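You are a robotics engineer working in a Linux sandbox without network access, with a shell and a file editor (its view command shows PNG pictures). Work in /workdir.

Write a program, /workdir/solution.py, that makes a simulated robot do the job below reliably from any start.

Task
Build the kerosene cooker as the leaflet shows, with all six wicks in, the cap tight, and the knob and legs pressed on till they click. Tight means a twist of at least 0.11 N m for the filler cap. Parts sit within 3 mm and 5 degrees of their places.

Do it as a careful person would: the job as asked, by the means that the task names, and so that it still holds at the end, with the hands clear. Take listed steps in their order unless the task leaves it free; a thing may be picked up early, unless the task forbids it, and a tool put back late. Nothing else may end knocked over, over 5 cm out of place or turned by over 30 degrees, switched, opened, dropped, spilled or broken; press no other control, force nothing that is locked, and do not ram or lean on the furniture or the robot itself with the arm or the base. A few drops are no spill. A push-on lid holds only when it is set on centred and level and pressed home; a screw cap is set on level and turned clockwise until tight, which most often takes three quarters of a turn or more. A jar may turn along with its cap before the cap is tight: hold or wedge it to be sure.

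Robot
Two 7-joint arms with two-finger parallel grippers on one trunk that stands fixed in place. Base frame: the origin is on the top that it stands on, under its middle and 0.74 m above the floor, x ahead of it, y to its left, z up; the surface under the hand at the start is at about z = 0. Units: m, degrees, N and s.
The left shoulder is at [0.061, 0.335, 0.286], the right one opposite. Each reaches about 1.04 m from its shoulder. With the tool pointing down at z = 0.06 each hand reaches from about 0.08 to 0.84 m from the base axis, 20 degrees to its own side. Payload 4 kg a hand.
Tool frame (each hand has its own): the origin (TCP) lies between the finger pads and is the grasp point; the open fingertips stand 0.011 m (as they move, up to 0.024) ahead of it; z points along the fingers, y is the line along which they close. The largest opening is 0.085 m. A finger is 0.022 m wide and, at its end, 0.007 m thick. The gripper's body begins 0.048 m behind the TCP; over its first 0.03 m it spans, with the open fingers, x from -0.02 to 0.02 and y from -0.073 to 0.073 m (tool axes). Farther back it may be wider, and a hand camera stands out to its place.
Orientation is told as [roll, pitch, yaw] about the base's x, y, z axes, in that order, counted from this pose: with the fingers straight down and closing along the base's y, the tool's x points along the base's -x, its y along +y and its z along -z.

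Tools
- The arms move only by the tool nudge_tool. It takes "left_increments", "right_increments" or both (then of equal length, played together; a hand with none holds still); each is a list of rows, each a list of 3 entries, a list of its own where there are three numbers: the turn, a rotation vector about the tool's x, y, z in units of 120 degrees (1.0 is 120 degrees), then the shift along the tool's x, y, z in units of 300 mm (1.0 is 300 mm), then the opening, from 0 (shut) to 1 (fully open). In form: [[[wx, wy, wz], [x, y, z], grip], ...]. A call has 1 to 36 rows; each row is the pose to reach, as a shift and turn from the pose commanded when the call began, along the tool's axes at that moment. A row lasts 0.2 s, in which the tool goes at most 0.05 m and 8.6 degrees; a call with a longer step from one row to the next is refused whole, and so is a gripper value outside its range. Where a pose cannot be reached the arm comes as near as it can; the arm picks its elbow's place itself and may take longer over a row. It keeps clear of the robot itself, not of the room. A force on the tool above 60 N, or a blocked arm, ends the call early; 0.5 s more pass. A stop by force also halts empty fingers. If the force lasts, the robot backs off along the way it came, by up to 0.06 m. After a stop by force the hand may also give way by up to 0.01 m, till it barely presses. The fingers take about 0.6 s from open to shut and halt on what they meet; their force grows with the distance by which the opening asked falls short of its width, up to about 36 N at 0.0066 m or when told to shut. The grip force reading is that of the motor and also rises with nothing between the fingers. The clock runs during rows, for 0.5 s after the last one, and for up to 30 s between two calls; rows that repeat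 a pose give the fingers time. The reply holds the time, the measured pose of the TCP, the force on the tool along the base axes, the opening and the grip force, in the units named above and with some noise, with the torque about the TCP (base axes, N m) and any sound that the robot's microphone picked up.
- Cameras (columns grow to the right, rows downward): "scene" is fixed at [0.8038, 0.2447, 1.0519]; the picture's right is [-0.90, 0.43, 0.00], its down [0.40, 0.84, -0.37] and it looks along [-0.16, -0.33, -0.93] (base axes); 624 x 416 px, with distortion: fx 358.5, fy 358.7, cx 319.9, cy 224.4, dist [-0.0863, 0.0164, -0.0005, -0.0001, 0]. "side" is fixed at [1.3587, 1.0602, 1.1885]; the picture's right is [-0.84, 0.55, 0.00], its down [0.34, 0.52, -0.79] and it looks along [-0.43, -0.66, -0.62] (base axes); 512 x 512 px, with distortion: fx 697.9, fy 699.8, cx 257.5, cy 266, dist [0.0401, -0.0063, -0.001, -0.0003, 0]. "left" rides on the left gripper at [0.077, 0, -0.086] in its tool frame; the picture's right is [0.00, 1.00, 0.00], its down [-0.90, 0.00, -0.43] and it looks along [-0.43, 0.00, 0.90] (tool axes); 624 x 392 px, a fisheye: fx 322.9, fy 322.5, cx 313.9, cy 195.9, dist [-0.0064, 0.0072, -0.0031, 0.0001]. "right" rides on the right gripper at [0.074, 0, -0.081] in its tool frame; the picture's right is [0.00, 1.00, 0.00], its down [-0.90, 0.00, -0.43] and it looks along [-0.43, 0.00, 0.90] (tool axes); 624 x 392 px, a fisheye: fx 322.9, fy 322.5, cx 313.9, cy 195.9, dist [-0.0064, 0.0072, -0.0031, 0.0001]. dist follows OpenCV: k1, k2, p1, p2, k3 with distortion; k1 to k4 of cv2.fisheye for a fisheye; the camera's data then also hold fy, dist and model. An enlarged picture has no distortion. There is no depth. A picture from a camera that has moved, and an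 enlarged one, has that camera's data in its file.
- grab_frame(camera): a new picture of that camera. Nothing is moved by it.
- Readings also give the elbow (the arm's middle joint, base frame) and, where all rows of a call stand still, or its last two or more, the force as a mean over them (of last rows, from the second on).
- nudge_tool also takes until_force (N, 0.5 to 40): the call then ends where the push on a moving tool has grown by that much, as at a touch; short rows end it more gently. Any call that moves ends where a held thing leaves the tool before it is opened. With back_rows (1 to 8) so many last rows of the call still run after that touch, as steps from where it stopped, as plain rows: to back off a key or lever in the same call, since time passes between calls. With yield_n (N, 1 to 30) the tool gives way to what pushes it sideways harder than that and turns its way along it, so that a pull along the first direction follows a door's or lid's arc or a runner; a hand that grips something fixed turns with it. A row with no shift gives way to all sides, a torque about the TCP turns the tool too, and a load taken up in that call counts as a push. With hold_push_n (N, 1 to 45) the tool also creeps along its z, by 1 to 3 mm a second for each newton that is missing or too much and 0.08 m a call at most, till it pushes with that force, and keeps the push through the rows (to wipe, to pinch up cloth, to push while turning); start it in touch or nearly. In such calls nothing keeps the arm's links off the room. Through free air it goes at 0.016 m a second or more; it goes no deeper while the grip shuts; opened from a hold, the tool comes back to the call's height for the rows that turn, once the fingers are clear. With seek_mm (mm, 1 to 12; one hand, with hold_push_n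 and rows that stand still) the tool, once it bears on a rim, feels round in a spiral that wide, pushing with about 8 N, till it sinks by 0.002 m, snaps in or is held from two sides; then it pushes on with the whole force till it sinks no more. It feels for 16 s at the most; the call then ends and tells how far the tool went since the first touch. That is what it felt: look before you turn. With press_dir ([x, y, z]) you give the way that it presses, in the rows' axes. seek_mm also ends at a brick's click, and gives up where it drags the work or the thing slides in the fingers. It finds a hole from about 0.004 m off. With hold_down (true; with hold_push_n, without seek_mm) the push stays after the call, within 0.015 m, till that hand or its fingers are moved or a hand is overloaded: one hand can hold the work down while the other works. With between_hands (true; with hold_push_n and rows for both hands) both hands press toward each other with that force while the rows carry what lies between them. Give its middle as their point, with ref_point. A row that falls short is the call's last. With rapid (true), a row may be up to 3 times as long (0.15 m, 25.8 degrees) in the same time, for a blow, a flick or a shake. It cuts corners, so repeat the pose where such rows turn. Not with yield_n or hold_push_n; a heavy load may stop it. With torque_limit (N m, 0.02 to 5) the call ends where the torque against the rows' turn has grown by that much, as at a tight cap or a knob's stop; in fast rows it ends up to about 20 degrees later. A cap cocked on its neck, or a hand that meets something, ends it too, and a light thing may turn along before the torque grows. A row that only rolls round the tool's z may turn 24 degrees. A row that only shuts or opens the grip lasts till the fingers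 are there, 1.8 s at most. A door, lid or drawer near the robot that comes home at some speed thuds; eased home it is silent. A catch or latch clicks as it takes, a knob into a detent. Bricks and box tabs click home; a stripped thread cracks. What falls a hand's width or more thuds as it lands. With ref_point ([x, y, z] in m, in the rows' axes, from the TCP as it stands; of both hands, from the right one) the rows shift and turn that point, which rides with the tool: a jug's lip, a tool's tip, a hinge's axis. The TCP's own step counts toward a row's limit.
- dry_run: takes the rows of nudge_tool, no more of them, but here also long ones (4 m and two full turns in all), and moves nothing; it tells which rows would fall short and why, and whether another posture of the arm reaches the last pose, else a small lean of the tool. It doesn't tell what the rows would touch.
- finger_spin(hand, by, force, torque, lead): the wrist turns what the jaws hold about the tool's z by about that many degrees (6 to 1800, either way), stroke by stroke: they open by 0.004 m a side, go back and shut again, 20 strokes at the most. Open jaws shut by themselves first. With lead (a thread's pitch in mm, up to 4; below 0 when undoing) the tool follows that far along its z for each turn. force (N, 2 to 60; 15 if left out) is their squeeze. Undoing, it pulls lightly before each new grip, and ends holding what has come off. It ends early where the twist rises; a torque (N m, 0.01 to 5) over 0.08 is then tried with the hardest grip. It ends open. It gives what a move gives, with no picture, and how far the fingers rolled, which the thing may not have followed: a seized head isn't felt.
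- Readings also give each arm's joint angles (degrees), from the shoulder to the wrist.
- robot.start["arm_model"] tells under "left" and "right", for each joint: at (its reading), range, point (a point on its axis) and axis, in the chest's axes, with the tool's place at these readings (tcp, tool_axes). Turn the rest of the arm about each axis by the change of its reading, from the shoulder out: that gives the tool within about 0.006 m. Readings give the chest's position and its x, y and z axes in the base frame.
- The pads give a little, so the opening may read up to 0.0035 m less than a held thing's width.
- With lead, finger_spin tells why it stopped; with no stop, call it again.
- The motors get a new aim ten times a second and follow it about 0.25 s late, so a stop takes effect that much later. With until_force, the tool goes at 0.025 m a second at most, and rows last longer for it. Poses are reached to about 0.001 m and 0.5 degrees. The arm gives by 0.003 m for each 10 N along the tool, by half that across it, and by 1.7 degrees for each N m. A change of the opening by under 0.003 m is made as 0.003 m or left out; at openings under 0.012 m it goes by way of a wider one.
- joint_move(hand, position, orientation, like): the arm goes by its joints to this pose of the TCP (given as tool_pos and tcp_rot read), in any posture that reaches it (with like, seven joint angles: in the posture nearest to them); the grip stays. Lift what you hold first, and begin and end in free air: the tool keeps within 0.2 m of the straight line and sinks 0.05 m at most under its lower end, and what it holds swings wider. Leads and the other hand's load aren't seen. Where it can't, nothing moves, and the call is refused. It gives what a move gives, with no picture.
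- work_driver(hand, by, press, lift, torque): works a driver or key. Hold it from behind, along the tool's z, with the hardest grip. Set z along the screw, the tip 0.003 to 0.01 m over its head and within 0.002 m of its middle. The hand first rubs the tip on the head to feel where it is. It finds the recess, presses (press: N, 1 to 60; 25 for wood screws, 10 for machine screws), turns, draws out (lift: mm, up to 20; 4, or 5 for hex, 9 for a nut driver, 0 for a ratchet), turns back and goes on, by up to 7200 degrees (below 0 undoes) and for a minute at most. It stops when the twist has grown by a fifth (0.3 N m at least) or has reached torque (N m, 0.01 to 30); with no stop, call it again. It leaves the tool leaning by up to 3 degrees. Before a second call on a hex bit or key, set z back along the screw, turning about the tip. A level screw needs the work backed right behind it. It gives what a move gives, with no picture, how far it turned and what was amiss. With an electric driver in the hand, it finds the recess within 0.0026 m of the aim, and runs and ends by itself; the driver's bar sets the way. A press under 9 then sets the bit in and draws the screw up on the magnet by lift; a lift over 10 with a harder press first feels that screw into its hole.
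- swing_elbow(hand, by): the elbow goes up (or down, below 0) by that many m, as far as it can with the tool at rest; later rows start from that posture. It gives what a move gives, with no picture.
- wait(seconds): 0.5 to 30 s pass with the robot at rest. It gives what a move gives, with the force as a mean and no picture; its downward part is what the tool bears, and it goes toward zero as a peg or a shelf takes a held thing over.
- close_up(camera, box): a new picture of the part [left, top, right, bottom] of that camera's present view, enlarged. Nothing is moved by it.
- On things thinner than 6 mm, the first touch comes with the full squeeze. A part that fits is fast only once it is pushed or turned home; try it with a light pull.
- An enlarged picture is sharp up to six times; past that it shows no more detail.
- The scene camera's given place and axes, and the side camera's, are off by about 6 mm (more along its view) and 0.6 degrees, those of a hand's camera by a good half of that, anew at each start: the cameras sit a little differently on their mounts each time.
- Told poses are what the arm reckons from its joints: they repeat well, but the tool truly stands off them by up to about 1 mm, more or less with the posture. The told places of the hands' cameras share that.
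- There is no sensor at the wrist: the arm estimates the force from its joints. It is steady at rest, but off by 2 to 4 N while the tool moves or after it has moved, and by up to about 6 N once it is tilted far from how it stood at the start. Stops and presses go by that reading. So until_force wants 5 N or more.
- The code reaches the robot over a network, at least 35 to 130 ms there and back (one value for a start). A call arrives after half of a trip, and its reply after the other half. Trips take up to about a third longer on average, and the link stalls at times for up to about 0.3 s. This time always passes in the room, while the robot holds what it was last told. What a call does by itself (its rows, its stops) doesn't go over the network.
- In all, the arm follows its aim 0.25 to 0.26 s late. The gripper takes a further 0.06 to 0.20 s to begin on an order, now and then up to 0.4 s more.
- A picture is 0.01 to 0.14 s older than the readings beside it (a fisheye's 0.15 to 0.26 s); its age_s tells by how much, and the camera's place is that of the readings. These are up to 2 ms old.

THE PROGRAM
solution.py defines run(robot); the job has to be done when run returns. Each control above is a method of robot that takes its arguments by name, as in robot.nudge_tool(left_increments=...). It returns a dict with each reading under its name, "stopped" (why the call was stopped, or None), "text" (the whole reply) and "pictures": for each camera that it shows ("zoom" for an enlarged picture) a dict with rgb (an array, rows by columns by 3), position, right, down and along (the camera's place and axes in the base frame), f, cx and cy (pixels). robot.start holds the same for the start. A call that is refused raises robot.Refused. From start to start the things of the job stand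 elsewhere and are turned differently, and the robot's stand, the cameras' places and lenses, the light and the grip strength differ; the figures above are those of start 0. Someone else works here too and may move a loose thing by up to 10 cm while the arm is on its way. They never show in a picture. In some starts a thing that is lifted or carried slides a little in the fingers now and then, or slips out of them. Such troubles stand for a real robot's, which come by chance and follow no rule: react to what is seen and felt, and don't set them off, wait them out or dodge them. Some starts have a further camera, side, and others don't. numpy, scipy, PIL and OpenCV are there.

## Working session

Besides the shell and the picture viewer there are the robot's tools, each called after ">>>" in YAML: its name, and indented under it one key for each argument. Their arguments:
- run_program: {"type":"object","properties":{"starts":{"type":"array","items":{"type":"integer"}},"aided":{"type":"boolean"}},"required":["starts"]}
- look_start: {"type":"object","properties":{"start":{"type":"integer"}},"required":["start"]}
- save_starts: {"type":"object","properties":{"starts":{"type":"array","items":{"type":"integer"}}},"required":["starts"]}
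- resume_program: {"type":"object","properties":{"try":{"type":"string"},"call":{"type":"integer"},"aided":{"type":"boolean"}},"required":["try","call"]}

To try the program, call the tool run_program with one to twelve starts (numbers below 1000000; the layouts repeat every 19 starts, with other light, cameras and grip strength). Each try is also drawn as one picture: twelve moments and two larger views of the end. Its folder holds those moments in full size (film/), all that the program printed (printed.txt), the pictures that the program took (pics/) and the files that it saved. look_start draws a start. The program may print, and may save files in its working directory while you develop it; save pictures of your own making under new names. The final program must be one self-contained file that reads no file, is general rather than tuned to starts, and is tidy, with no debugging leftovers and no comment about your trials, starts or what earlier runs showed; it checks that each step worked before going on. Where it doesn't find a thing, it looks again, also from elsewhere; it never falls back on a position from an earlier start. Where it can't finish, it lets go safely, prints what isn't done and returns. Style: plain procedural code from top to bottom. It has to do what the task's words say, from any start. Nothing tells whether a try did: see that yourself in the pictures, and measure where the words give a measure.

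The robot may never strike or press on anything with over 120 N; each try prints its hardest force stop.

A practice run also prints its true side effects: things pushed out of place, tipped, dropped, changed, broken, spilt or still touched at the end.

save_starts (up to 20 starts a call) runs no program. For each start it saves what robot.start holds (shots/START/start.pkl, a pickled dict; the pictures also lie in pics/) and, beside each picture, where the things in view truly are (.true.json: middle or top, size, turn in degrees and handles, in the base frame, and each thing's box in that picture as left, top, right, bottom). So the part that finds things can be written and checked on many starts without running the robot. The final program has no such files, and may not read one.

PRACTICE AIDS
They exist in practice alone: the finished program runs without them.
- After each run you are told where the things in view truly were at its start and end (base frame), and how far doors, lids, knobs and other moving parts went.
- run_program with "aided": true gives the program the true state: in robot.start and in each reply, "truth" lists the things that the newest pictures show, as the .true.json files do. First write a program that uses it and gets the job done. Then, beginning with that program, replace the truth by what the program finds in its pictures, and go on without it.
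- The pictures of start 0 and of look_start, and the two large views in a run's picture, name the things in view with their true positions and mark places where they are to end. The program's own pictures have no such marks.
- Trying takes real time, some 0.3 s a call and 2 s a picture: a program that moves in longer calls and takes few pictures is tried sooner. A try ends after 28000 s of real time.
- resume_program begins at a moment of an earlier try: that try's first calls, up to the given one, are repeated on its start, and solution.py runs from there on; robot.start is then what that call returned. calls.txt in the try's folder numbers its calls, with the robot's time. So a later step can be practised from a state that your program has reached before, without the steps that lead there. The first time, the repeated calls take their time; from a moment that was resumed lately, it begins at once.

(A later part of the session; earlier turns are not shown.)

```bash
        print(f"the {held.name} slipped out of the fingers")
        note("dropped", held.name, fmt(tool_pose(hand) @ held.pose))  #DBG
        lose_sight(held.name, middle_of(held.kind, tool_pose(hand) @ held.pose))


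def take(name, plan):
    hand, (kind, expected) = plan.hand, S.things[name]
    note("take", name, hand, "lean", plan.grip.lean, plan.grip.from_top, "cost", plan.cost)  #DBG
    make_way(hand)
    S.opening[hand] = plan.width
    hover = shifted(plan.pick, UP * HOVER)
    travel(hand, hover)
    if off_pose(hand, hover):
        straighten(hand)
        raise Again("the arm did not get there")
    T = look_again(hand, name)
    if np.linalg.norm((T - expected)[:3, 3]) > 0.005 or turn_between(T, expected) > 6:
        raise Again(f"the {name} lies otherwise than planned")
    pick = T @ inverse(expected) @ plan.pick
    line_to(hand, shifted(pick, UP * min(0.045, SHAPES[kind].height / 2 + 0.012)))
    line_to(hand, pick, 0.004, rest=1, until_force=10)
    if tool_pose(hand)[2, 3] > pick[2, 3] + 0.0025:
        line_to(hand, hover, rest=1)
        raise Again("the fingers met something")
    set_opening(hand, 0)
    note("gripped", width_of(hand) / MM, S.reading[hand + "_finger_force"], np.round((tool_pose(hand) - pick)[:3, 3] / MM, 1))  #DBG
    if not -3.6 * MM < width_of(hand) - plan.grip.thickness < 2.5 * MM or width_of(hand) < 1.2 * MM:
        set_opening(hand, plan.width)
        line_to(hand, hover, rest=1)
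        raise Again(f"the fingers missed the {name}")
    in_tool = inverse(tool_pose(hand)) @ T
    in_tool[1, 3] = (inverse(pick) @ T)[1, 3]
    S.held[hand] = SimpleNamespace(name=name, kind=kind, pose=in_tool, width=width_of(hand), grip=plan.grip)
    rise(hand, 0.03, 0.008)
    check_load(hand)


def carry(hand, goal):
    """Brings the load to a pose in free air."""
    for _ in range(2):
        tool = goal @ inverse(S.held[hand].pose)
        travel(hand, tool)
        check_load(hand)
        if not off_pose(hand, tool):
            return
    raise Trouble(f"the arm cannot bring the {S.held[hand].name} to its place")


def measure_load(hand):
    """Finds how the load really sits in the fingers; it may have slid or swung."""
    held = S.held[hand]
    kind, hiding = held.kind, others_than()
    view = photograph(hand, middle_of(kind, tool_pose(hand) @ held.pose), size_of(kind) + 0.008)
    check_load(hand)
    expected, pads = view.tool @ held.pose, view.tool @ pose(UP * 0.015)
    T, share = fit(kind, expected, [view], (0.8, 0.5, 0.4, 0.5, 0.8, 0.5), pads, hiding)
    loose, loose_share = fit(kind, expected, [view], (2.5, 0.5, 3, 1, 5, 1), pads, hiding, coarse=1.6 * MM)
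    if max(share, loose_share) < 0.6:
        slides = [shifted(pads @ turn_y(swing) @ inverse(pads) @ expected, -UP * down * MM)
                  for swing in range(-24, 25, 3) for down in range(-6, 16, 2)]
        for _, rough in best_matches(kind, [view], slides, grid((0, 0), 0.003, 0.0015), 0.0015, 3):
            other = fit(kind, rough, [view], (1.5, 1.5, 1.5, 1, 2, 1), pads, hiding)
            loose, loose_share = max((loose, loose_share), other, key=lambda found: found[1])
    note("load", share, np.round((inverse(view.tool) @ T - held.pose)[:3, 3] / MM, 1), turn_between(T, expected), "loose", loose_share, np.round((inverse(view.tool) @ loose - held.pose)[:3, 3] / MM, 1), turn_between(loose, expected))  #DBG
    if loose_share > share + 0.05:
        T, share = loose, loose_share
    if share > 0.35:
        held.pose = inverse(view.tool) @ keep_spin(kind, expected, T)


def let_go(hand):
    held = S.held.pop(hand)
    S.things[held.name] = (held.kind, tool_pose(hand) @ held.pose)
    set_opening(hand, held.grip.release)
    rise(hand, HOVER, rest=1)


def lower(hand, goal, force, deeper=1.5 * MM):
    """Lowers the load to a pose, slowly at the end. Returns by how much it stays above it."""
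    tool = goal @ inverse(S.held[hand].pose)
    start, end = tool_pose(hand), shifted(tool, -UP * deeper)
    near = shifted(tool, UP * min(0.024, start[2, 3] - tool[2, 3]))
    reply = play(hand, between(start, near, 0.004) + between(near, end, 0.002) + [end], until_force=force)
    check_load(hand)
    short = (tool_pose(hand) @ S.held[hand].pose - goal)[:3, 3]
    note("lowered", np.round(short / MM, 1), bool(reply["stopped"]), reply[hand + "_wrist_force"], reply.get("heard", ""))  #DBG
    return short[2]


def free_spots(name, near):
    """Level places on the boards and the table with room around them, the handiest first."""
    kind, cloud = S.things[name][0], obstacles([name])
    corners = [apply(T, SHAPES["board"].lines[:, :3]) for other, T in S.things.values() if other == "board"]
    table = cv2.convexHull(np.vstack(corners + list(S.shoulder.values()))[:, :2].astype(np.float32))
    spots = np.c_[(spots := grid(near, 0.3, 0.02)), np.zeros(len(spots))]
    size = size_of(kind)
    spots[:, 2] = floor_under(spots, size + 0.008)
    sound = (spots[:, 2] == floor_under(spots, -size - 0.008)) & (spots[:, 2] <= BOARD_TOP)
    spots = spots[sound & [cv2.pointPolygonTest(table, tuple(spot[:2]), True) > size + 0.02 for spot in spots]]
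    cloud = cloud[cloud[:, 2] > BOARD_TOP + 0.002][::2]
    room = np.array([np.linalg.norm(cloud[:, :2] - spot[:2], axis=1).min() for spot in spots]) - size
    merit = np.minimum(room, 0.07) - 0.12 * np.linalg.norm(spots[:, :2] - near[:2], axis=1)
    chosen = []
    for k in np.argsort(-merit):
        if room[k] > 0.012 and all(np.linalg.norm(spots[k] - other) > 0.06 for other in chosen):
            chosen.append(spots[k])
    return chosen[:8]


def put_down(hand, goal):
    carry(hand, shifted(goal, UP * 0.02))
    measure_load(hand)
    held = S.held[hand]
    goal = keep_spin(held.kind, tool_pose(hand) @ held.pose, goal) if tilt_of(goal) < 1 else goal
    line_to(hand, shifted(goal, UP * 0.012) @ inverse(held.pose), 0.008)
    lower(hand, goal, 6, 0.3 * MM)
    let_go(hand)
    S.things[held.name] = (held.kind, goal)


def set_aside(name, plan_onward):
    """Stands a thing up on a free spot from which it can be taken to its place. One that is upside
    down or hemmed in is first laid on its side."""
    kind, T = S.things[name]
    spots = free_spots(name, T[:3, 3])
    turns = [turn_z(a) for a in range(0, 360, 15)]
    on_side = [pose(UP * SHAPES[kind].radius) @ turn @ turn_y(side) @ pose(-UP * SHAPES[kind].height / 2)
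               for turn in turns for side in (90, -90)]
    for stances in ([turns] if SHAPES[kind].radius > 0.01 else []) + ([on_side] if kind in CAN_LIE else []):
        plans = []
        for spot in spots:
            plan = plan_move(name, T, [shifted(stance, spot) for stance in stances], GRIPS[kind], 0.04)
            onward = plan and (plan_onward(plan.goal) or tilt_of(plan.goal) > 45 and plan_move(
                name, plan.goal, [shifted(turn, spot) for turn in turns], GRIPS[kind], 0.04))
            if onward:
                plans.append((plan.cost + onward.cost + 0.15 * len(plans), plan))
            if len(plans) == 3:
                break
        if plans:
            plan = min(plans, key=lambda choice: choice[0])[1]
            note("set aside", name, fmt(plan.goal))  #DBG
            take(name, plan)
            put_down(plan.hand, plan.goal)
            return
    raise Trouble(f"there is no way to grip the {name}")


# ---------------------------------------------------------------- building

def step(name, kind, at, seat, entry):
    """A part goes at (x, y) on the tank, with its foot at the height seat; it engages below entry."""
    return SimpleNamespace(name=name, kind=kind, seat=pose(np.array([*at, seat]) * MM), depth=(entry - seat) * MM)


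STEPS = ([step("knob", "knob", SPINDLE, 60, 73), step("cap", "cap", NECK, 57.5, 66)]
         + [step(f"wick {k + 1}", "wick", at, 67, 87) for k, at in enumerate(TUBES)]
         + [step("small sleeve", "small sleeve", (0, 0), 67.5, 79), step("wide sleeve", "wide sleeve", (0, 0), 61.5, 67.5),
            step("spreader", "spreader", (0, 0), 125.5, 132.5), step("shield", "shield", (0, 0), 55, 61.5)]
         + [step(f"leg {k + 1}", "leg", at, 55.3, 70) for k, at in enumerate(SOCKETS)]
         + [step("ring", "ring", (0, 0), 163.3, 176.3)])


def seat_of(job):
    return S.things["tank"][1] @ job.seat


def move_tank(T):
    """Notes the tank's new pose, and with it that of all that is on it."""
    change = pose(T[:3, 3]) @ turn_z(heading(T[:3, 0])) @ inverse(S.things["tank"][1])
    for name in ["tank"] + S.done:
        S.things[name] = (S.things[name][0], change @ S.things[name][1])


def measure_place(hand, job):
    """Measures the tank afresh around a part's place. Returns how far that place has moved."""
    held, tank, seat = S.held.get(hand), S.things["tank"][1], seat_of(job)
    point = apply(tank, (*job.seat[:2, 3] * 0.7, 0.065))
    view = photograph(hand, point, 0.075 if SHAPES[job.kind].radius < 0.015 and job.kind != "leg" else 0.11)
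    hiding = others_than("tank") + ([(held.kind, view.tool @ held.pose)] if held else [])
    T, share = fit("tank", tank, [view], (1.5, 1.5, 0.4, 0.05, 0.05, 0.5), pose(point), hiding, coarse=1.2 * MM)
    note("tank", share, fmt(T), np.round((T - tank)[:3, 3] / MM, 1))  #DBG
    if share < 0.5:
        T = find_tank(hand)
    move_tank(T)
    return np.linalg.norm((seat_of(job) - seat)[:3, 3])


def find_tank(hand):
    """Looks for the tank from higher up, where it has been moved."""
    tank, held = S.things["tank"][1], S.held.get(hand)
    view = look_at(hand, apply(tank, UP * 0.06), 0.2, 0.36, off_axis=-8 if held else 12)
    rough = best_matches("tank", [view], [pose(turn=tank[:3, :3]) @ turn_z(a) for a in range(-45, 46, 3)],
                         grid(tank[:2, 3], 0.12, 0.003), 0.003)[0][1]
    T, share = fit("tank", rough, [view], (4, 4, 0.4, 0.05, 0.05, 3), coarse=1.6 * MM)
    note("find tank", share, fmt(T))  #DBG
    return T if share > 0.3 else tank


def hover_height(job):
    return lift_needed(seat_of(job), box_around(job.kind), obstacles([job.name]), 0.0) + 0.018


def plan_mount(job, T):
    grips = [grip for grip in GRIPS[job.kind] if grip.from_top
             and abs(grip.lean) <= {"cap": 0, "wick": 61, "leg": 61}.get(job.kind, 30)]
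    seat = seat_of(job)
    return plan_move(job.name, T, [seat @ spin for spin in spins_of(job.kind)], grips, hover_height(job),
                     seat[:3, 3] + UP * (job.depth + 0.002) if job.kind == "leg" else None)


def insert(hand, job, goal):
    """Lowers the load into its place. Where it lands on a rim, it is measured again and tried a little
    to either side along the line of sight, in which a picture tells least."""
    held, above = S.held[hand], hover_height(job)
    in_tank = keep_spin(job.kind, inverse(S.things["tank"][1]) @ goal, job.seat)
    for _ in range(3):
        carry(hand, shifted(S.things["tank"][1] @ in_tank, UP * above))
        if measure_place(hand, job) < 0.008 and not off_pose(hand, shifted(
                S.things["tank"][1] @ in_tank, UP * above) @ inverse(held.pose)):
            break
    for aside in (0, 0, 1.5, -1.5, 3, -3):
        measure_load(hand)
        sight = unit((apply(tool_pose(hand), S.mount[hand][:3, 3]) - seat_of(job)[:3, 3]) * (1, 1, 0))
        goal = shifted(S.things["tank"][1] @ in_tank, sight * aside * MM)
        line_to(hand, shifted(goal, UP * (above - 0.009)) @ inverse(held.pose), 0.006)
        if lower(hand, goal, 11) < (job.depth - 0.003 if job.kind in ("knob", "cap", "leg", "wick") else 0.003):
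            return
        line_to(hand, shifted(goal, UP * above) @ inverse(held.pose), 0.008, rest=1)
        measure_place(hand, job)
    raise Trouble(f"the {job.name} does not go into its place")


def clicked(reply):
    return any(sound in str(reply.get("heard", "")) for sound in ("snap", "click"))


def press_home(hand, job):
    """Presses a knob or leg on, first in the grip, then with the shut fingertips."""
    held = S.held[hand]
    end = shifted(tool_pose(hand), -UP * ((tool_pose(hand) @ held.pose - seat_of(job))[2, 3] + 0.006))
    reply = line_to(hand, end, 0.001, rest=2, until_force=22)
    note("press", np.round((tool_pose(hand) @ held.pose - seat_of(job))[:3, 3] / MM, 1), bool(reply["stopped"]), reply[hand + "_wrist_force"], reply.get("heard", ""))  #DBG
    let_go(hand)
    S.things[job.name] = (job.kind, seat_of(job))
    return clicked(reply)


def push_on(job):
    top = seat_of(job) @ pose(UP * SHAPES[job.kind].height)
    cloud, choices = obstacles([job.name]), []
    for hand in HANDS:
        for lean in (0, 15, -15, 28, -28):
            tips = pose((0, 3.5 * MM * (job.kind == "leg"), 0)) @ turn_y(lean) @ DOWN @ pose(
                (9.5 * MM * -np.sign(lean), 0, -finger_tip(0)))
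            choices += [(cost + abs(lean) / 8 + np.abs(joints - joints_of(hand)).max() / 200, hand, T)
                        for cost, T, joints in usable(hand, [top @ spin @ tips for spin in spins_of("knob")], 0, cloud, 0.03)]
    if not choices:
        raise Trouble(f"no hand can press the {job.name}")
    _, hand, T = min(choices, key=lambda choice: choice[0])
    make_way(hand)
    S.opening[hand] = 0
    travel(hand, shifted(T, UP * 0.03))
    line_to(hand, shifted(T, UP * 0.012))
    for force in (25, 38):
        reply = line_to(hand, shifted(T, -UP * 0.014), 0.0015, rest=2, until_force=force)
        note("push", np.round((tool_pose(hand) - T)[:3, 3] / MM, 1), bool(reply["stopped"]), reply[hand + "_wrist_force"], reply.get("heard", ""))  #DBG
        if clicked(reply):
            break
    line_to(hand, shifted(T, UP * 0.03))
    S.opening[hand] = 0.04
    rise(hand, 0.02, rest=2)
    return hand, clicked(reply)


def screw_on(hand, job):
    """Turns the cap till the wrist feels it tight."""
    held = S.held.pop(hand)
    for _ in range(3):
        reply = command("finger_spin", hand=hand, by=1080, torque=0.18, lead=2.0)
        note("spin", reply["stopped"], reply.get("fingers rolled"), reply.get("heard", ""), np.round((tool_pose(hand) @ held.pose - seat_of(job))[:3, 3] / MM, 1))  #DBG
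        if reply["stopped"]:
            break
    S.things[job.name] = (job.kind, seat_of(job))
    S.opening[hand] = width_of(hand)
    rise(hand, HOVER, rest=1)
    return "twist" in str(reply["stopped"])


def check_seat(hand, job):
    """Looks whether a part sits in its place; otherwise notes where it is."""
    kind = job.kind
    seat = keep_spin(kind, S.things[job.name][1], seat_of(job))
    view = photograph(hand, middle_of(kind, seat), size_of(kind) + 0.02)
    hiding = others_than(job.name)
    T, share = max((fit(kind, shifted(seat, UP * up), [view], (0.6, 0.6, 2, 1, 1, 1), seat, hiding, coarse=1.2 * MM)
                    for up in (0, job.depth / 2)), key=lambda found: found[1])
    off = (T - seat)[:3, 3]
    note("seat", job.name, share, np.round(off / MM, 1), tilt_of(T))  #DBG
    if share < 0.4:
        lose_sight(job.name, middle_of(kind, seat))
    S.things[job.name] = (kind, T)
    if np.linalg.norm(off) > 0.003 + 0.002 * (kind in ("knob", "spreader")) or tilt_of(T) > 4:
        raise Again(f"the {job.name} does not sit right")


def mount(job):
    if job.name not in S.things:
        find(job.name, job.kind)
    plan = plan_mount(job, S.things[job.name][1])
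    if plan is None:
        set_aside(job.name, lambda T: plan_mount(job, T))
        raise Again(f"the {job.name} has been set down for a new grip")
    hand = plan.hand
    take(job.name, plan)
    insert(hand, job, plan.goal)
    fast = True
    if job.kind == "cap":
        fast = screw_on(hand, job)
    elif job.kind not in ("knob", "leg"):
        let_go(hand)
    elif not press_home(hand, job):
        hand, fast = push_on(job)
    check_seat(hand, job)
    if not fast:
        print(f"the {job.name} is in place, but was not felt or heard to go home")
    S.done.append(job.name)


def survey():
    for hand in HANDS:
        go_home(hand)
    find_layout()
    for hand, row, kinds in (("right", "leg", ("shield", "wide sleeve", "small sleeve", "spreader", "cap")),
                             ("left", "wick", ("ring", "knob"))):
        calibrate(hand, yaw_known=bool(S.calibrated))
        survey_board(hand, survey_views(hand, S.things[hand + " board"][1][:3, 3]), row, kinds)


def run(robot):
    set_up(robot)
    try:
        survey()
        for job in STEPS:
            for _ in range(10):
                try:
                    mount(job)
                    break
                except Again as reason:
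                    note("again:", reason)  #DBG
                    pass
            else:
                raise Trouble(f"the {job.name} could not be fitted")
    except (Trouble, robot.Refused) as reason:
        print("stopped:", reason)
        note("stopped:", reason)  #DBG
    for hand in HANDS:
        go_home(hand)
    note("end", len(S.done))  #DBG

E
cat > dev/t12.py <<'E'
import build,sys,time,glob,pickle; M=build.load(); globals().update(M.__dict__)
M.note=lambda *a: None
for r in sys.argv[1:]:
    st=pickle.load(open('/workdir/shots/%d/start.pkl'%(int(r.split('start')[1])%19),'rb'))
    set_up(SimpleNamespace(start=st)); del S.robot
    V=load_views('/workdir/runs/'+r); S.things={k:v for k,v in V[12].things.items() if k in('tank','left board','right board','leaflet')}; S.mount_error=V[12].mount_error
    for hand,vs,row,kinds in (('left',V[5:7],'wick',['ring','knob']),('right',V[11:13],'leg',['shield','wide sleeve','small sleeve','spreader','cap'])):
        survey_board(hand,vs,row,kinds)
    pickle.dump(S.things,open('/workdir/dev/things_%s.pkl'%r.split('start')[1],'wb'))
E
cat > dev/t13.py <<'E'
import build,sys,time,glob,pickle; M=build.load(); globals().update(M.__dict__)
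M.note=lambda *a: None
def fake_take(name,plan): print('   [aside: %s lean %d top %d -> %s]'%(plan.hand,plan.grip.lean,plan.grip.from_top,fmt(plan.goal)),end=''); S.things[name]=(S.things[name][0],plan.goal)
M.take=fake_take; M.put_down=lambda *a: None
for n in sys.argv[1:]:
    st=pickle.load(open('/workdir/shots/%s/start.pkl'%n,'rb'))
    set_up(SimpleNamespace(start=st)); del S.robot
    S.things=pickle.load(open('/workdir/dev/things_%s.pkl'%n,'rb')); t=time.time()
    print('start',n,end=': ')
    for job in STEPS:
        for _ in range(4):
            plan=plan_mount(job,S.things[job.name][1])
            if plan: break
            try: set_aside(job.name,lambda T: plan_mount(job,T))
            except Trouble as e: print('TROUBLE',e,end=' '); break
        if plan: print('%s%s%+d/%.1f'%(job.name[:2],plan.hand[0].upper(),plan.grip.lean,plan.cost),end=' ')
        S.things[job.name]=(job.kind,seat_of(job))
    print('%.0fs'%(time.time()-t),flush=True)
E
cd dev && (python3 t12.py 009_start2 009_start9 009_start11 009_start12 && python3 t13.py 2 9 11 12 > /tmp/o1 & python3 t12.py 009_start13 009_start15 007_start1 007_start17 && python3 t13.py 13 15 1 17 > /tmp/o2; wait; cat /tmp/o1 /tmp/o2)
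```

```text
start 2:    [aside: left lean -40 top 1 -> [434.6 366.8 9.0] tilt 0.0 hd -107 yaw 105.0]knL+0/0.7 caL+0/2.5 wiL+0/0.7 wiL+0/0.7 wiL+0/0.7 wiL+0/0.7 wiL+0/0.7 wiL+0/0.6 smR-15/1.4 wiR+0/1.6 spR+0/0.8 shR+0/1.7 leR+0/0.5 leR+0/0.5 leR+0/1.0 riL+0/0.5 5s
start 9: knL+0/0.9    [aside: left lean -28 top 0 -> [645.0 -64.2 13.1] tilt 90.0 hd -105 yaw 65.1]   [aside: right lean -40 top 1 -> [625.0 -124.2 0.0] tilt 0.0 hd -103 yaw 120.0]caR+0/0.5 wiL+0/0.7 wiL+0/0.7 wiL+0/0.7 wiL+0/0.8 wiL+0/0.8 wiL+0/0.8 smR+0/0.4 wiR+0/1.6 spR+0/0.5 shR+0/1.7 leR+0/0.7 leR+0/0.6 leL+0/0.8 riL+0/1.1 27s
start 11: knL+0/1.1 caR+0/1.5 wiL+0/0.6 wiL+0/0.6 wiL+0/0.6 wiL+0/0.6 wiL+0/0.6 wiL+0/0.6 smR+0/0.4 wiR+0/1.6 spR+0/0.5 shR+0/1.7 leL+0/1.0 leR+0/0.4 leR+0/1.0 riL+0/0.5 3s
start 12: knL+0/0.8 caL+0/2.0 wiL+0/0.7 wiL+0/0.7 wiL+0/0.7 wiL+0/0.7 wiL+0/0.7 wiL+0/0.7 smR+0/0.5 wiR+0/1.6 spR+0/0.6 shR+0/1.7 leR+0/0.7 leR+0/0.7 leR+0/1.2 riL+0/0.5 4s
start 13:    [aside: left lean -40 top 1 -> [462.6 75.2 9.0] tilt 0.0 hd -149 yaw -150.0]knL+0/0.4 caR+0/1.0 wiL+0/0.6 wiL+0/0.6 wiL+0/0.7 wiL+0/1.0 wiL+0/0.7 wiL+0/0.7 smR+0/0.8 wiR+0/2.0 spR+15/2.3 shR+0/2.1 leR+0/1.1 leR+0/1.2 leR+0/0.9 riL+0/0.5 6s
start 15: knL+0/0.7 caL+0/1.6 wiL+0/0.7 wiL+0/0.7 wiL+0/0.7 wiL+0/0.7 wiL+0/0.7 wiL+0/0.6 smR+0/0.5 wiR+0/1.6 spR+28/2.8 shR+0/1.7 leR+0/0.6 leR+0/0.5 leR+0/1.0 riL+0/0.6 4s
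start 1: knR+0/1.0 caR+0/1.4 wiR-15/1.6 wiR-15/1.4 wiR-15/1.4 wiL+0/1.2 wiL+0/0.9 wiL+0/0.8 smR+28/2.5 wiR+0/1.6 TROUBLE there is no way to grip the spreader shR-12/2.0 leR+0/0.3 leR+0/0.9 leR+0/0.9 riR+0/0.5 5s
start 17: knL+0/0.6 TROUBLE there is no way to grip the cap wiL+0/0.8 wiL+0/0.7 wiL+0/0.7 wiL+0/0.7 wiL+0/0.7 wiL+0/0.7 TROUBLE there is no way to grip the small sleeve wiR+0/1.5 spR+0/0.5 shR+0/1.6 leR+0/0.7 leR+0/0.5 leR+0/1.0 riL+0/0.6 28s
```

```bash
cd /workdir; wc -l dev/src/*.py; cat dev/build.py; cat dev/dbg.py
```

```text
  102 dev/src/10_head.py
  166 dev/src/20_shapes.py
  199 dev/src/30_vision.py
  300 dev/src/40_arms.py
  137 dev/src/50_survey.py
  183 dev/src/60_find.py
  112 dev/src/70_grips.py
  390 dev/src/80_work.py
 1589 total
import glob,sys,re
def source(debug=True,extra=()):
    txt=''.join(open(f).read() for f in sorted(glob.glob('/workdir/dev/src/*.py')))
    if not debug:
        txt=''.join(l for l in txt.splitlines(True) if not l.rstrip().endswith('#DBG'))
    else:
        txt+='\n'+open('/workdir/dev/dbg.py').read()
    for f in extra: txt+='\n'+open(f).read()
    return txt
def load():
    import types
    m=types.ModuleType('sol'); src=source(); open('/tmp/sol_dev.py','w').write(src); exec(compile(src,'/tmp/sol_dev.py','exec'),m.__dict__); return m
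if __name__=='__main__':
    a=sys.argv[1:]
    if a[:1]==['final']: open('/workdir/solution.py','w').write(source(False).rstrip()+'\n')
    else: open('/workdir/solution.py','w').write(source(True,a))
    compile(open('/workdir/solution.py').read(),'solution.py','exec')
np.set_printoptions(suppress=True, linewidth=200, legacy='1.25')
def overlay(view, items, scale=1, others=()):
    im=cv2.resize(np.clip(view.rgb[...,::-1],0,255).astype(np.uint8),None,fx=scale,fy=scale,interpolation=cv2.INTER_CUBIC)
    for kind,T in items:
        f=SHAPES[kind]
        P=apply(T,outline(kind,T,eye_pose(view)[:3,3],max(f.radius,f.height/2)/10)[0]); P=P[in_sight(view,P,others)]
        for u,v in (project(view,P)+.5)*scale-.5:
            cv2.circle(im,(int(u*16),int(v*16)),16,(255,0,255),-1,cv2.LINE_AA,4)
    return im
def fmt(T):
    return '[%.1f %.1f %.1f] tilt %.1f hd %.0f yaw %.1f'%(*(T[:3,3]*1000),tilt_of(T),heading(T[:3,2]),heading(T[:3,0]))
import pickle as _pk, time as _tm
_T0=_tm.time(); _VIEWS=[]; _N=[0]; _LOG=[]
def note(*a):
    line=' '.join(str(round(float(x),3)) if isinstance(x,(float,np.floating)) else str(x) for x in a)
    line='[%d t%.0f r%.0f v%d] '%(_N[0],getattr(S,'reading',{}).get('time',0),_tm.time()-_T0,len(_VIEWS)-1)+line
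    if hasattr(S,'robot'):
        open('notes.txt','a').write(line+'\n')
    else: print(line)
def trace(name,arguments,reply):
    _N[0]+=1
    h=arguments.get('hand') or next((k[:-11] for k in arguments if k.endswith('_increments')),None)
    if name=='close_up': return
    h=h or 'left'
    opts={k:v for k,v in arguments.items() if not k.endswith('_increments') and k not in('like','orientation','position')}
    extra=[l for l in reply['text'].split('\n') if not l.startswith(('time','left_','right_','chest','left joints','right joints'))]
    T=tool_pose(h)
    open('trace.txt','a').write('%d t%.1f %s %s n%d %s p%s rot%s F%s M%s w%.1f g%.0f j7 %.0f sw %.0f %s\n'%(_N[0],reply['time'],name,h,len(arguments.get(h+'_increments',[])),opts,np.round(T[:3,3]*1000,1),reply[h+'_tcp_rot'],reply[h+'_wrist_force'],reply[h+'_wrist_torque'],reply[h+'_gripper_width']*1000,reply[h+'_finger_force'],joints_of(h)[6],swivel_of(h),extra))
def keep_view(view):
    d=dict(view.__dict__); d['rgb']=view.rgb.astype(np.uint8); d['maps']={}
    d['things']=dict(S.things); d['held']={k:dict(v.__dict__) for k,v in S.held.items()}; d['mount_error']=dict(S.mount_error); d['truth']=S.reading.get('truth'); d['call']=_N[0]
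    _VIEWS.append(1)
    with open('views.pkl','ab') as f: _pk.dump(d,f)
def load_views(run):
    out=[]
    with open(run+'/views.pkl','rb') as f:
        while True:
            try: d=_pk.load(f)
            except EOFError: return out
            d['rgb']=d['rgb'].astype(np.float32); out.append(SimpleNamespace(**d))
```

```bash
cd /workdir; cat dev/src/10_head.py dev/src/20_shapes.py
```

```text
"""Builds the kerosene cooker in the leaflet's order: knob and cap, six wicks, small sleeve, wide
sleeve, flame spreader, heat shield, three legs, pan ring.

Every thing has a small outline model. It is found by matching that outline to the edges in the
cameras' pictures, measured again just before it is gripped, once more in the fingers, and a last
time in its place. Poses are 4 x 4 matrices in the base frame; a thing's own frame lies in the
middle of its foot, with z along its axis.
"""
from types import SimpleNamespace

import cv2
import numpy as np
from scipy.optimize import least_squares
from scipy.spatial.transform import Rotation

MM = 0.001
HANDS = ("left", "right")
UP = np.array([0.0, 0.0, 1.0])
BOARD_TOP = 9 * MM

S = SimpleNamespace()


class Trouble(Exception):
    """A step that cannot be carried out as things stand."""


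    """Something turned out otherwise than planned; the step is planned anew."""


# ---------------------------------------------------------------- poses

def unit(v):
    return v / (np.linalg.norm(v, axis=-1, keepdims=True) + 1e-12)


def pose(position=(0, 0, 0), turn=None):
    T = np.eye(4)
    T[:3, 3] = position
    if turn is not None:
        T[:3, :3] = turn
    return T


def turn_by(rotvec):
    return pose(turn=Rotation.from_rotvec(rotvec).as_matrix())


def turn_z(degrees):
    c, s = np.cos(np.radians(degrees)), np.sin(np.radians(degrees))
    return np.array([[c, -s, 0, 0], [s, c, 0, 0], [0, 0, 1, 0], [0, 0, 0, 1.0]])


def turn_y(degrees):
    c, s = np.cos(np.radians(degrees)), np.sin(np.radians(degrees))
    return np.array([[c, 0, s, 0], [0, 1, 0, 0], [-s, 0, c, 0], [0, 0, 0, 1.0]])


def inverse(T):
    return pose(-T[:3, :3].T @ T[:3, 3], T[:3, :3].T)


def apply(T, points):
    return np.asarray(points) @ T[:3, :3].T + T[:3, 3]


def shifted(T, by):
    return pose(T[:3, 3] + by, T[:3, :3])


def rotvec_of(T):
    return Rotation.from_matrix(T[:3, :3]).as_rotvec()


def angle_between(a, b):
    return np.degrees(np.arccos(np.clip(unit(a) @ unit(b), -1, 1)))


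def turn_between(A, B):
    return np.degrees(np.arccos(np.clip((np.sum(A[:3, :3] * B[:3, :3]) - 1) / 2, -1, 1)))


def tilt_of(T):
    return angle_between(T[:3, 2], UP)


def heading(v):
    return np.degrees(np.arctan2(v[1], v[0]))


def polar(radius, degrees):
    return radius * np.cos(np.radians(degrees)), radius * np.sin(np.radians(degrees))


def grid(centre, reach, step):
    steps = np.arange(-round(reach / step), round(reach / step) + 1) * step
    return np.stack(np.meshgrid(centre[0] + steps, centre[1] + steps), axis=-1).reshape(-1, 2)


DOWN = turn_y(180)


# ---------------------------------------------------------------- the things' shapes, in mm

def shape(radius, height, circles=(), walls=(), solids=(), lines=(), colour=None, face=()):
    """circles: (r, z, x, y) edges; walls: (r, z0, z1, x, y) cylinders whose sides show;
    solids: (r_in, r_out, z0, z1, x, y) tubes that hide and obstruct; lines: straight edges;
    face: points that should show the named colour."""
    def table(rows, width):
        return np.array([list(row) + [0] * (width - len(row)) for row in rows], float).reshape(-1, width) * MM
    return SimpleNamespace(radius=radius * MM, height=height * MM, circles=table(circles, 4),
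                           walls=table(walls, 5), solids=table(solids, 6), lines=table(lines, 6),
                           colour=colour, face=table(face, 3))


def around(radius, z, count):
    return [(*polar(radius, 360 * k / count), z) for k in range(count)]


def polygon(corners):
    return [(*a, *b) for a, b in zip(corners, corners[1:] + corners[:1])]


def tube_shape(outer, inner, height, colour=None, face=()):
    return shape(outer, height, [(outer, height), (inner + 0.5, height), (outer, 0), (inner + 0.5, 0)],
                 [(outer, 0, height)], [(inner, outer, 0, height)], colour=colour, face=face)


TUBES = [polar(34, 30 + 60 * k) for k in range(6)]
SOCKETS = [polar(85, 60 + 120 * k) for k in range(3)]
NECK = polar(85, 0)
SPINDLE = polar(85, 120)
FINS = (0, 120, 240)
TANK_LEVELS = ((103, 55), (56, 61.5), (42.7, 67.5), (20.7, 79.5))

SHAPES = {
    "tank": shape(
        105, 87,
        [(100.2, 55), (105, 50), (54.4, 61), (41, 67.5), (18.6, 79), (9.1, 66, *NECK), (6.3, 66, *NECK),
         (2.8, 73, *SPINDLE)]
        + [(r, z, *at) for at in TUBES for r, z in ((6.8, 87), (4.5, 85.8))]
        + [(r, 70, *at) for at in SOCKETS for r in (10.5, 8)],
        [(4, 56, 71.5, *SPINDLE), (9.1, 56, 66, *NECK)],
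        [(0, 105, 0, 50), (0, 100, 50, 55), (0, 56, 55, 60), (0, 42.7, 60, 66), (0, 20.7, 66, 77.5),
         (0, 9.1, 55, 66, *NECK), (0, 4, 55, 72, *SPINDLE)]
        + [(5.7, 6.8, 66, 87, *at) for at in TUBES] + [(0, 10.5, 55, 70, *at) for at in SOCKETS],
        colour="green", face=around(68, 55, 12)),
    "board": shape(205, 9, lines=polygon([(150, 140, 9), (-150, 140, 9), (-150, -140, 9), (150, -140, 9)]),
                   colour="bright", face=[(x, y, 9) for x in (-135, 0, 135) for y in (-125, 0, 125)]),
    "leaflet": shape(270, 253, lines=polygon([(0, 215, 0), (0, -215, 0), (-160, -215, 253), (-160, 215, 253)]),
                     colour="white", face=[(-160 * k, y, 253 * k) for k in (0.04, 0.35, 0.65, 0.9)
                                           for y in (-205, -100, 0, 100, 205)]),
    "cap": shape(13.1, 17, [(12, 17), (13.1, 16), (13.1, 0), (9.6, 0)], [(13.1, 0, 16)],
                 [(9.6, 13.1, 0, 16), (0, 13.1, 14, 16)], colour="red", face=around(6, 12, 3) + around(6, 5, 3)),
    "knob": shape(11.4, 18, [(10.4, 18), (11.4, 17), (11.4, 0), (4.8, 0)], [(11.4, 0, 17)],
                  [(0, 11.4, 0, 17)], colour="white", face=around(6, 16, 5)),
    "wick": shape(4, 40, [(3, 40), (4, 39), (3.6, 0.4)], [(4, 1, 39)], [(0, 4, 0.8, 39)],
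                  colour="white", face=around(1.2, 40, 3)),
    "small sleeve": tube_shape(24.3, 21.5, 65),
    "wide sleeve": tube_shape(46.3, 43.5, 75),
    "spreader": shape(29, 26, [(6, 26), (7, 25), (28.7, 10)], [(7, 11, 25)],
                      [(0, 29, 7, 9.7), (0, 20.5, 0, 7), (0, 7, 10, 25)]),
    "shield": tube_shape(60, 57.3, 100, colour="dark", face=around(59, 80, 8)),
    "leg": shape(6, 121, [(2, 121), (5.9, 108), (5.6, 0.4)], [(6, 1, 108), (3.3, 109, 118.5)],
                 [(0, 6, 0.8, 108), (0, 3.3, 108, 119)]),
    "ring": shape(
        96, 27, [(77, 4), (63, 4)] + [(r, 4, *at) for at in SOCKETS for r in (11, 4.3)],
        solids=[(63, 77, 0, 4)] + [(4.3, 11, 0, 4, *at) for at in SOCKETS]
        + [(0, 3, 4, 27, *polar(r, fin)) for fin in FINS for r in range(39, 76, 5)],
        lines=[(*apply(turn_z(fin), (37, y, 26.5)), *apply(turn_z(fin), (76, y, 26.5)))
               for fin in FINS for y in (-2.8, 2.8)],
        colour="dark", face=around(70, 4, 12)),
    "cap bore": shape(9.6, 17, [(9.6, 0)]),
    "knob bore": shape(4.8, 18, [(4.8, 0)]),
    "wick holder": shape(7.5, 16, [(7.5, 16), (5.2, 16), (7.5, 0)], [(7.5, 0, 16)], [(5.2, 7.5, 0, 16)]),
    "leg holder": shape(10, 25, [(10, 25), (7.4, 25), (10, 0)], [(10, 0, 25)], [(7.4, 10, 0, 25)]),
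}
ROWS = {"wick": 40 * (np.arange(6) - 2.5), "leg": 70 * (np.arange(3) - 1.0)}
SHAPES["wick row"] = shape(
    45, 40, [(r, z, 0, y) for y in ROWS["wick"] for r, z in ((3.8, 40), (7.5, 16))],
    [(r, z0, z1, 0, y) for y in ROWS["wick"] for r, z0, z1 in ((4, 16, 40), (7.5, 0, 16))],
    [(0, 7.5, 0, 16, 0, y) for y in ROWS["wick"]])
SHAPES["leg row"] = shape(
    45, 40, [(r, z, 0, y) for y in ROWS["leg"] for r, z in ((6, 108), (10, 25))],
    [(r, z0, z1, 0, y) for y in ROWS["leg"] for r, z0, z1 in ((6, 25, 108), (10, 0, 25))],
    [(0, 10, 0, 25, 0, y) for y in ROWS["leg"]])


def middle_of(kind, T):
    return apply(T, (0, 0, SHAPES[kind].height / 2))


def size_of(kind):
    return np.hypot(SHAPES[kind].radius, SHAPES[kind].height / 2)


def finger_tip(width):
    """How far the fingertips stand ahead of the tool's origin at this opening."""
    return np.sqrt(0.05715 ** 2 - (width / 2 - 0.0049) ** 2) - 0.0328


def hand_boxes(width):
    """The gripper as boxes (low corner, high corner) in the tool frame; the fingers come first."""
    half, tip = width / 2 / MM, finger_tip(width) / MM
    finger = [(-11, half, tip - 38, 11, half + 7.5, tip),
              (-8, half + 7, tip - 40, 8, half + 13.5, tip - 6),
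              (-16, half - 1, tip - 56, 16, half + 32, tip - 38)]
    boxes = finger + [(x0, -y1, z0, x1, -y0, z1) for x0, y0, z0, x1, y1, z1 in finger]
    boxes += [(-23, -min(half + 49, 77), tip - 72, 23, min(half + 49, 77), tip - 54),
              (-23, -77, -100, 23, 77, tip - 72),
              (-56, -17, -123, -28, 17, -82),
              (30, -17, -125, 100, 17, -77),
              (-41, -41, -200, 41, 41, -97),
              (30, -51, -166, 80, 51, -137),
              (-49, -49, -355, 49, 49, -200)]
    return np.array(boxes).reshape(-1, 2, 3) * MM


def outline(kind, T, eye, spacing):
    """Points and tangents, in the thing's own frame, of the edges that it shows to an eye."""
    form = SHAPES[kind]
    eye = apply(inverse(T), eye)
    points, tangents = [], []
    for r, z, x, y in form.circles:
        count = int(np.clip(2 * np.pi * r / spacing, 8, 72))
        a = (np.arange(count) + 0.5) * 2 * np.pi / count
        points.append(np.c_[x + r * np.cos(a), y + r * np.sin(a), np.full(count, z)])
        tangents.append(np.c_[-np.sin(a), np.cos(a), np.zeros(count)])
    lines = list(form.lines)
    for r, z0, z1, x, y in form.walls:
        away = np.hypot(eye[0] - x, eye[1] - y)
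        if away > 1.5 * r:
            for side in (-1, 1):
                dx, dy = polar(r, heading(eye[:2] - (x, y)) + side * np.degrees(np.arccos(r / away)))
                lines.append(np.array([x + dx, y + dy, z0, x + dx, y + dy, z1]))
    for line in lines:
        run = line[3:] - line[:3]
        count = int(min(np.linalg.norm(np.cross(run, unit(eye - line[:3]))) / spacing, 36))
        points.append(line[:3] + run * ((np.arange(count) + 0.5) / max(count, 1))[:, None])
        tangents.append(np.tile(unit(run), (count, 1)))
    points, tangents = np.vstack(points), np.vstack(tangents)
    free = ~behind_solids(points, eye, form.solids, 0.35 * MM)
    return points[free], tangents[free]


def behind_solids(points, eye, solids, shrink):
    """Which points are hidden from the eye by upright tubes (all in one frame)."""
    inner, outer, z0, z1, x, y = solids.T[:, :, None]
    ray = eye - points
    rise = np.where(np.abs(ray[:, 2]) < 1e-9, 1e-9, ray[:, 2])
    a, b = (z0 + shrink - points[:, 2]) / rise, (z1 - shrink - points[:, 2]) / rise
    enter, leave = np.maximum(np.minimum(a, b), 0), np.minimum(np.maximum(a, b), 1)
    dx, dy = points[:, 0] - x, points[:, 1] - y
    nearest = -(dx * ray[:, 0] + dy * ray[:, 1]) / (ray[:, 0] ** 2 + ray[:, 1] ** 2 + 1e-12)
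    radii = [np.hypot(dx + t * ray[:, 0], dy + t * ray[:, 1])
             for t in (np.clip(nearest, enter, leave), enter, leave)]
    hollow = (inner > 0) & (np.maximum(radii[1], radii[2]) < inner + shrink)
    return ((enter < leave) & (radii[0] < outer - shrink) & ~hollow).any(axis=0)


def behind_boxes(points, eye, boxes):
    ray = eye - points
    ray = np.where(np.abs(ray) < 1e-9, 1e-9, ray)
    a, b = (boxes[:, None, 0] - points) / ray, (boxes[:, None, 1] - points) / ray
    enter, leave = np.minimum(a, b).max(axis=2), np.maximum(a, b).min(axis=2)
    return (np.maximum(enter, 0) < np.minimum(leave, 1)).any(axis=0)
```

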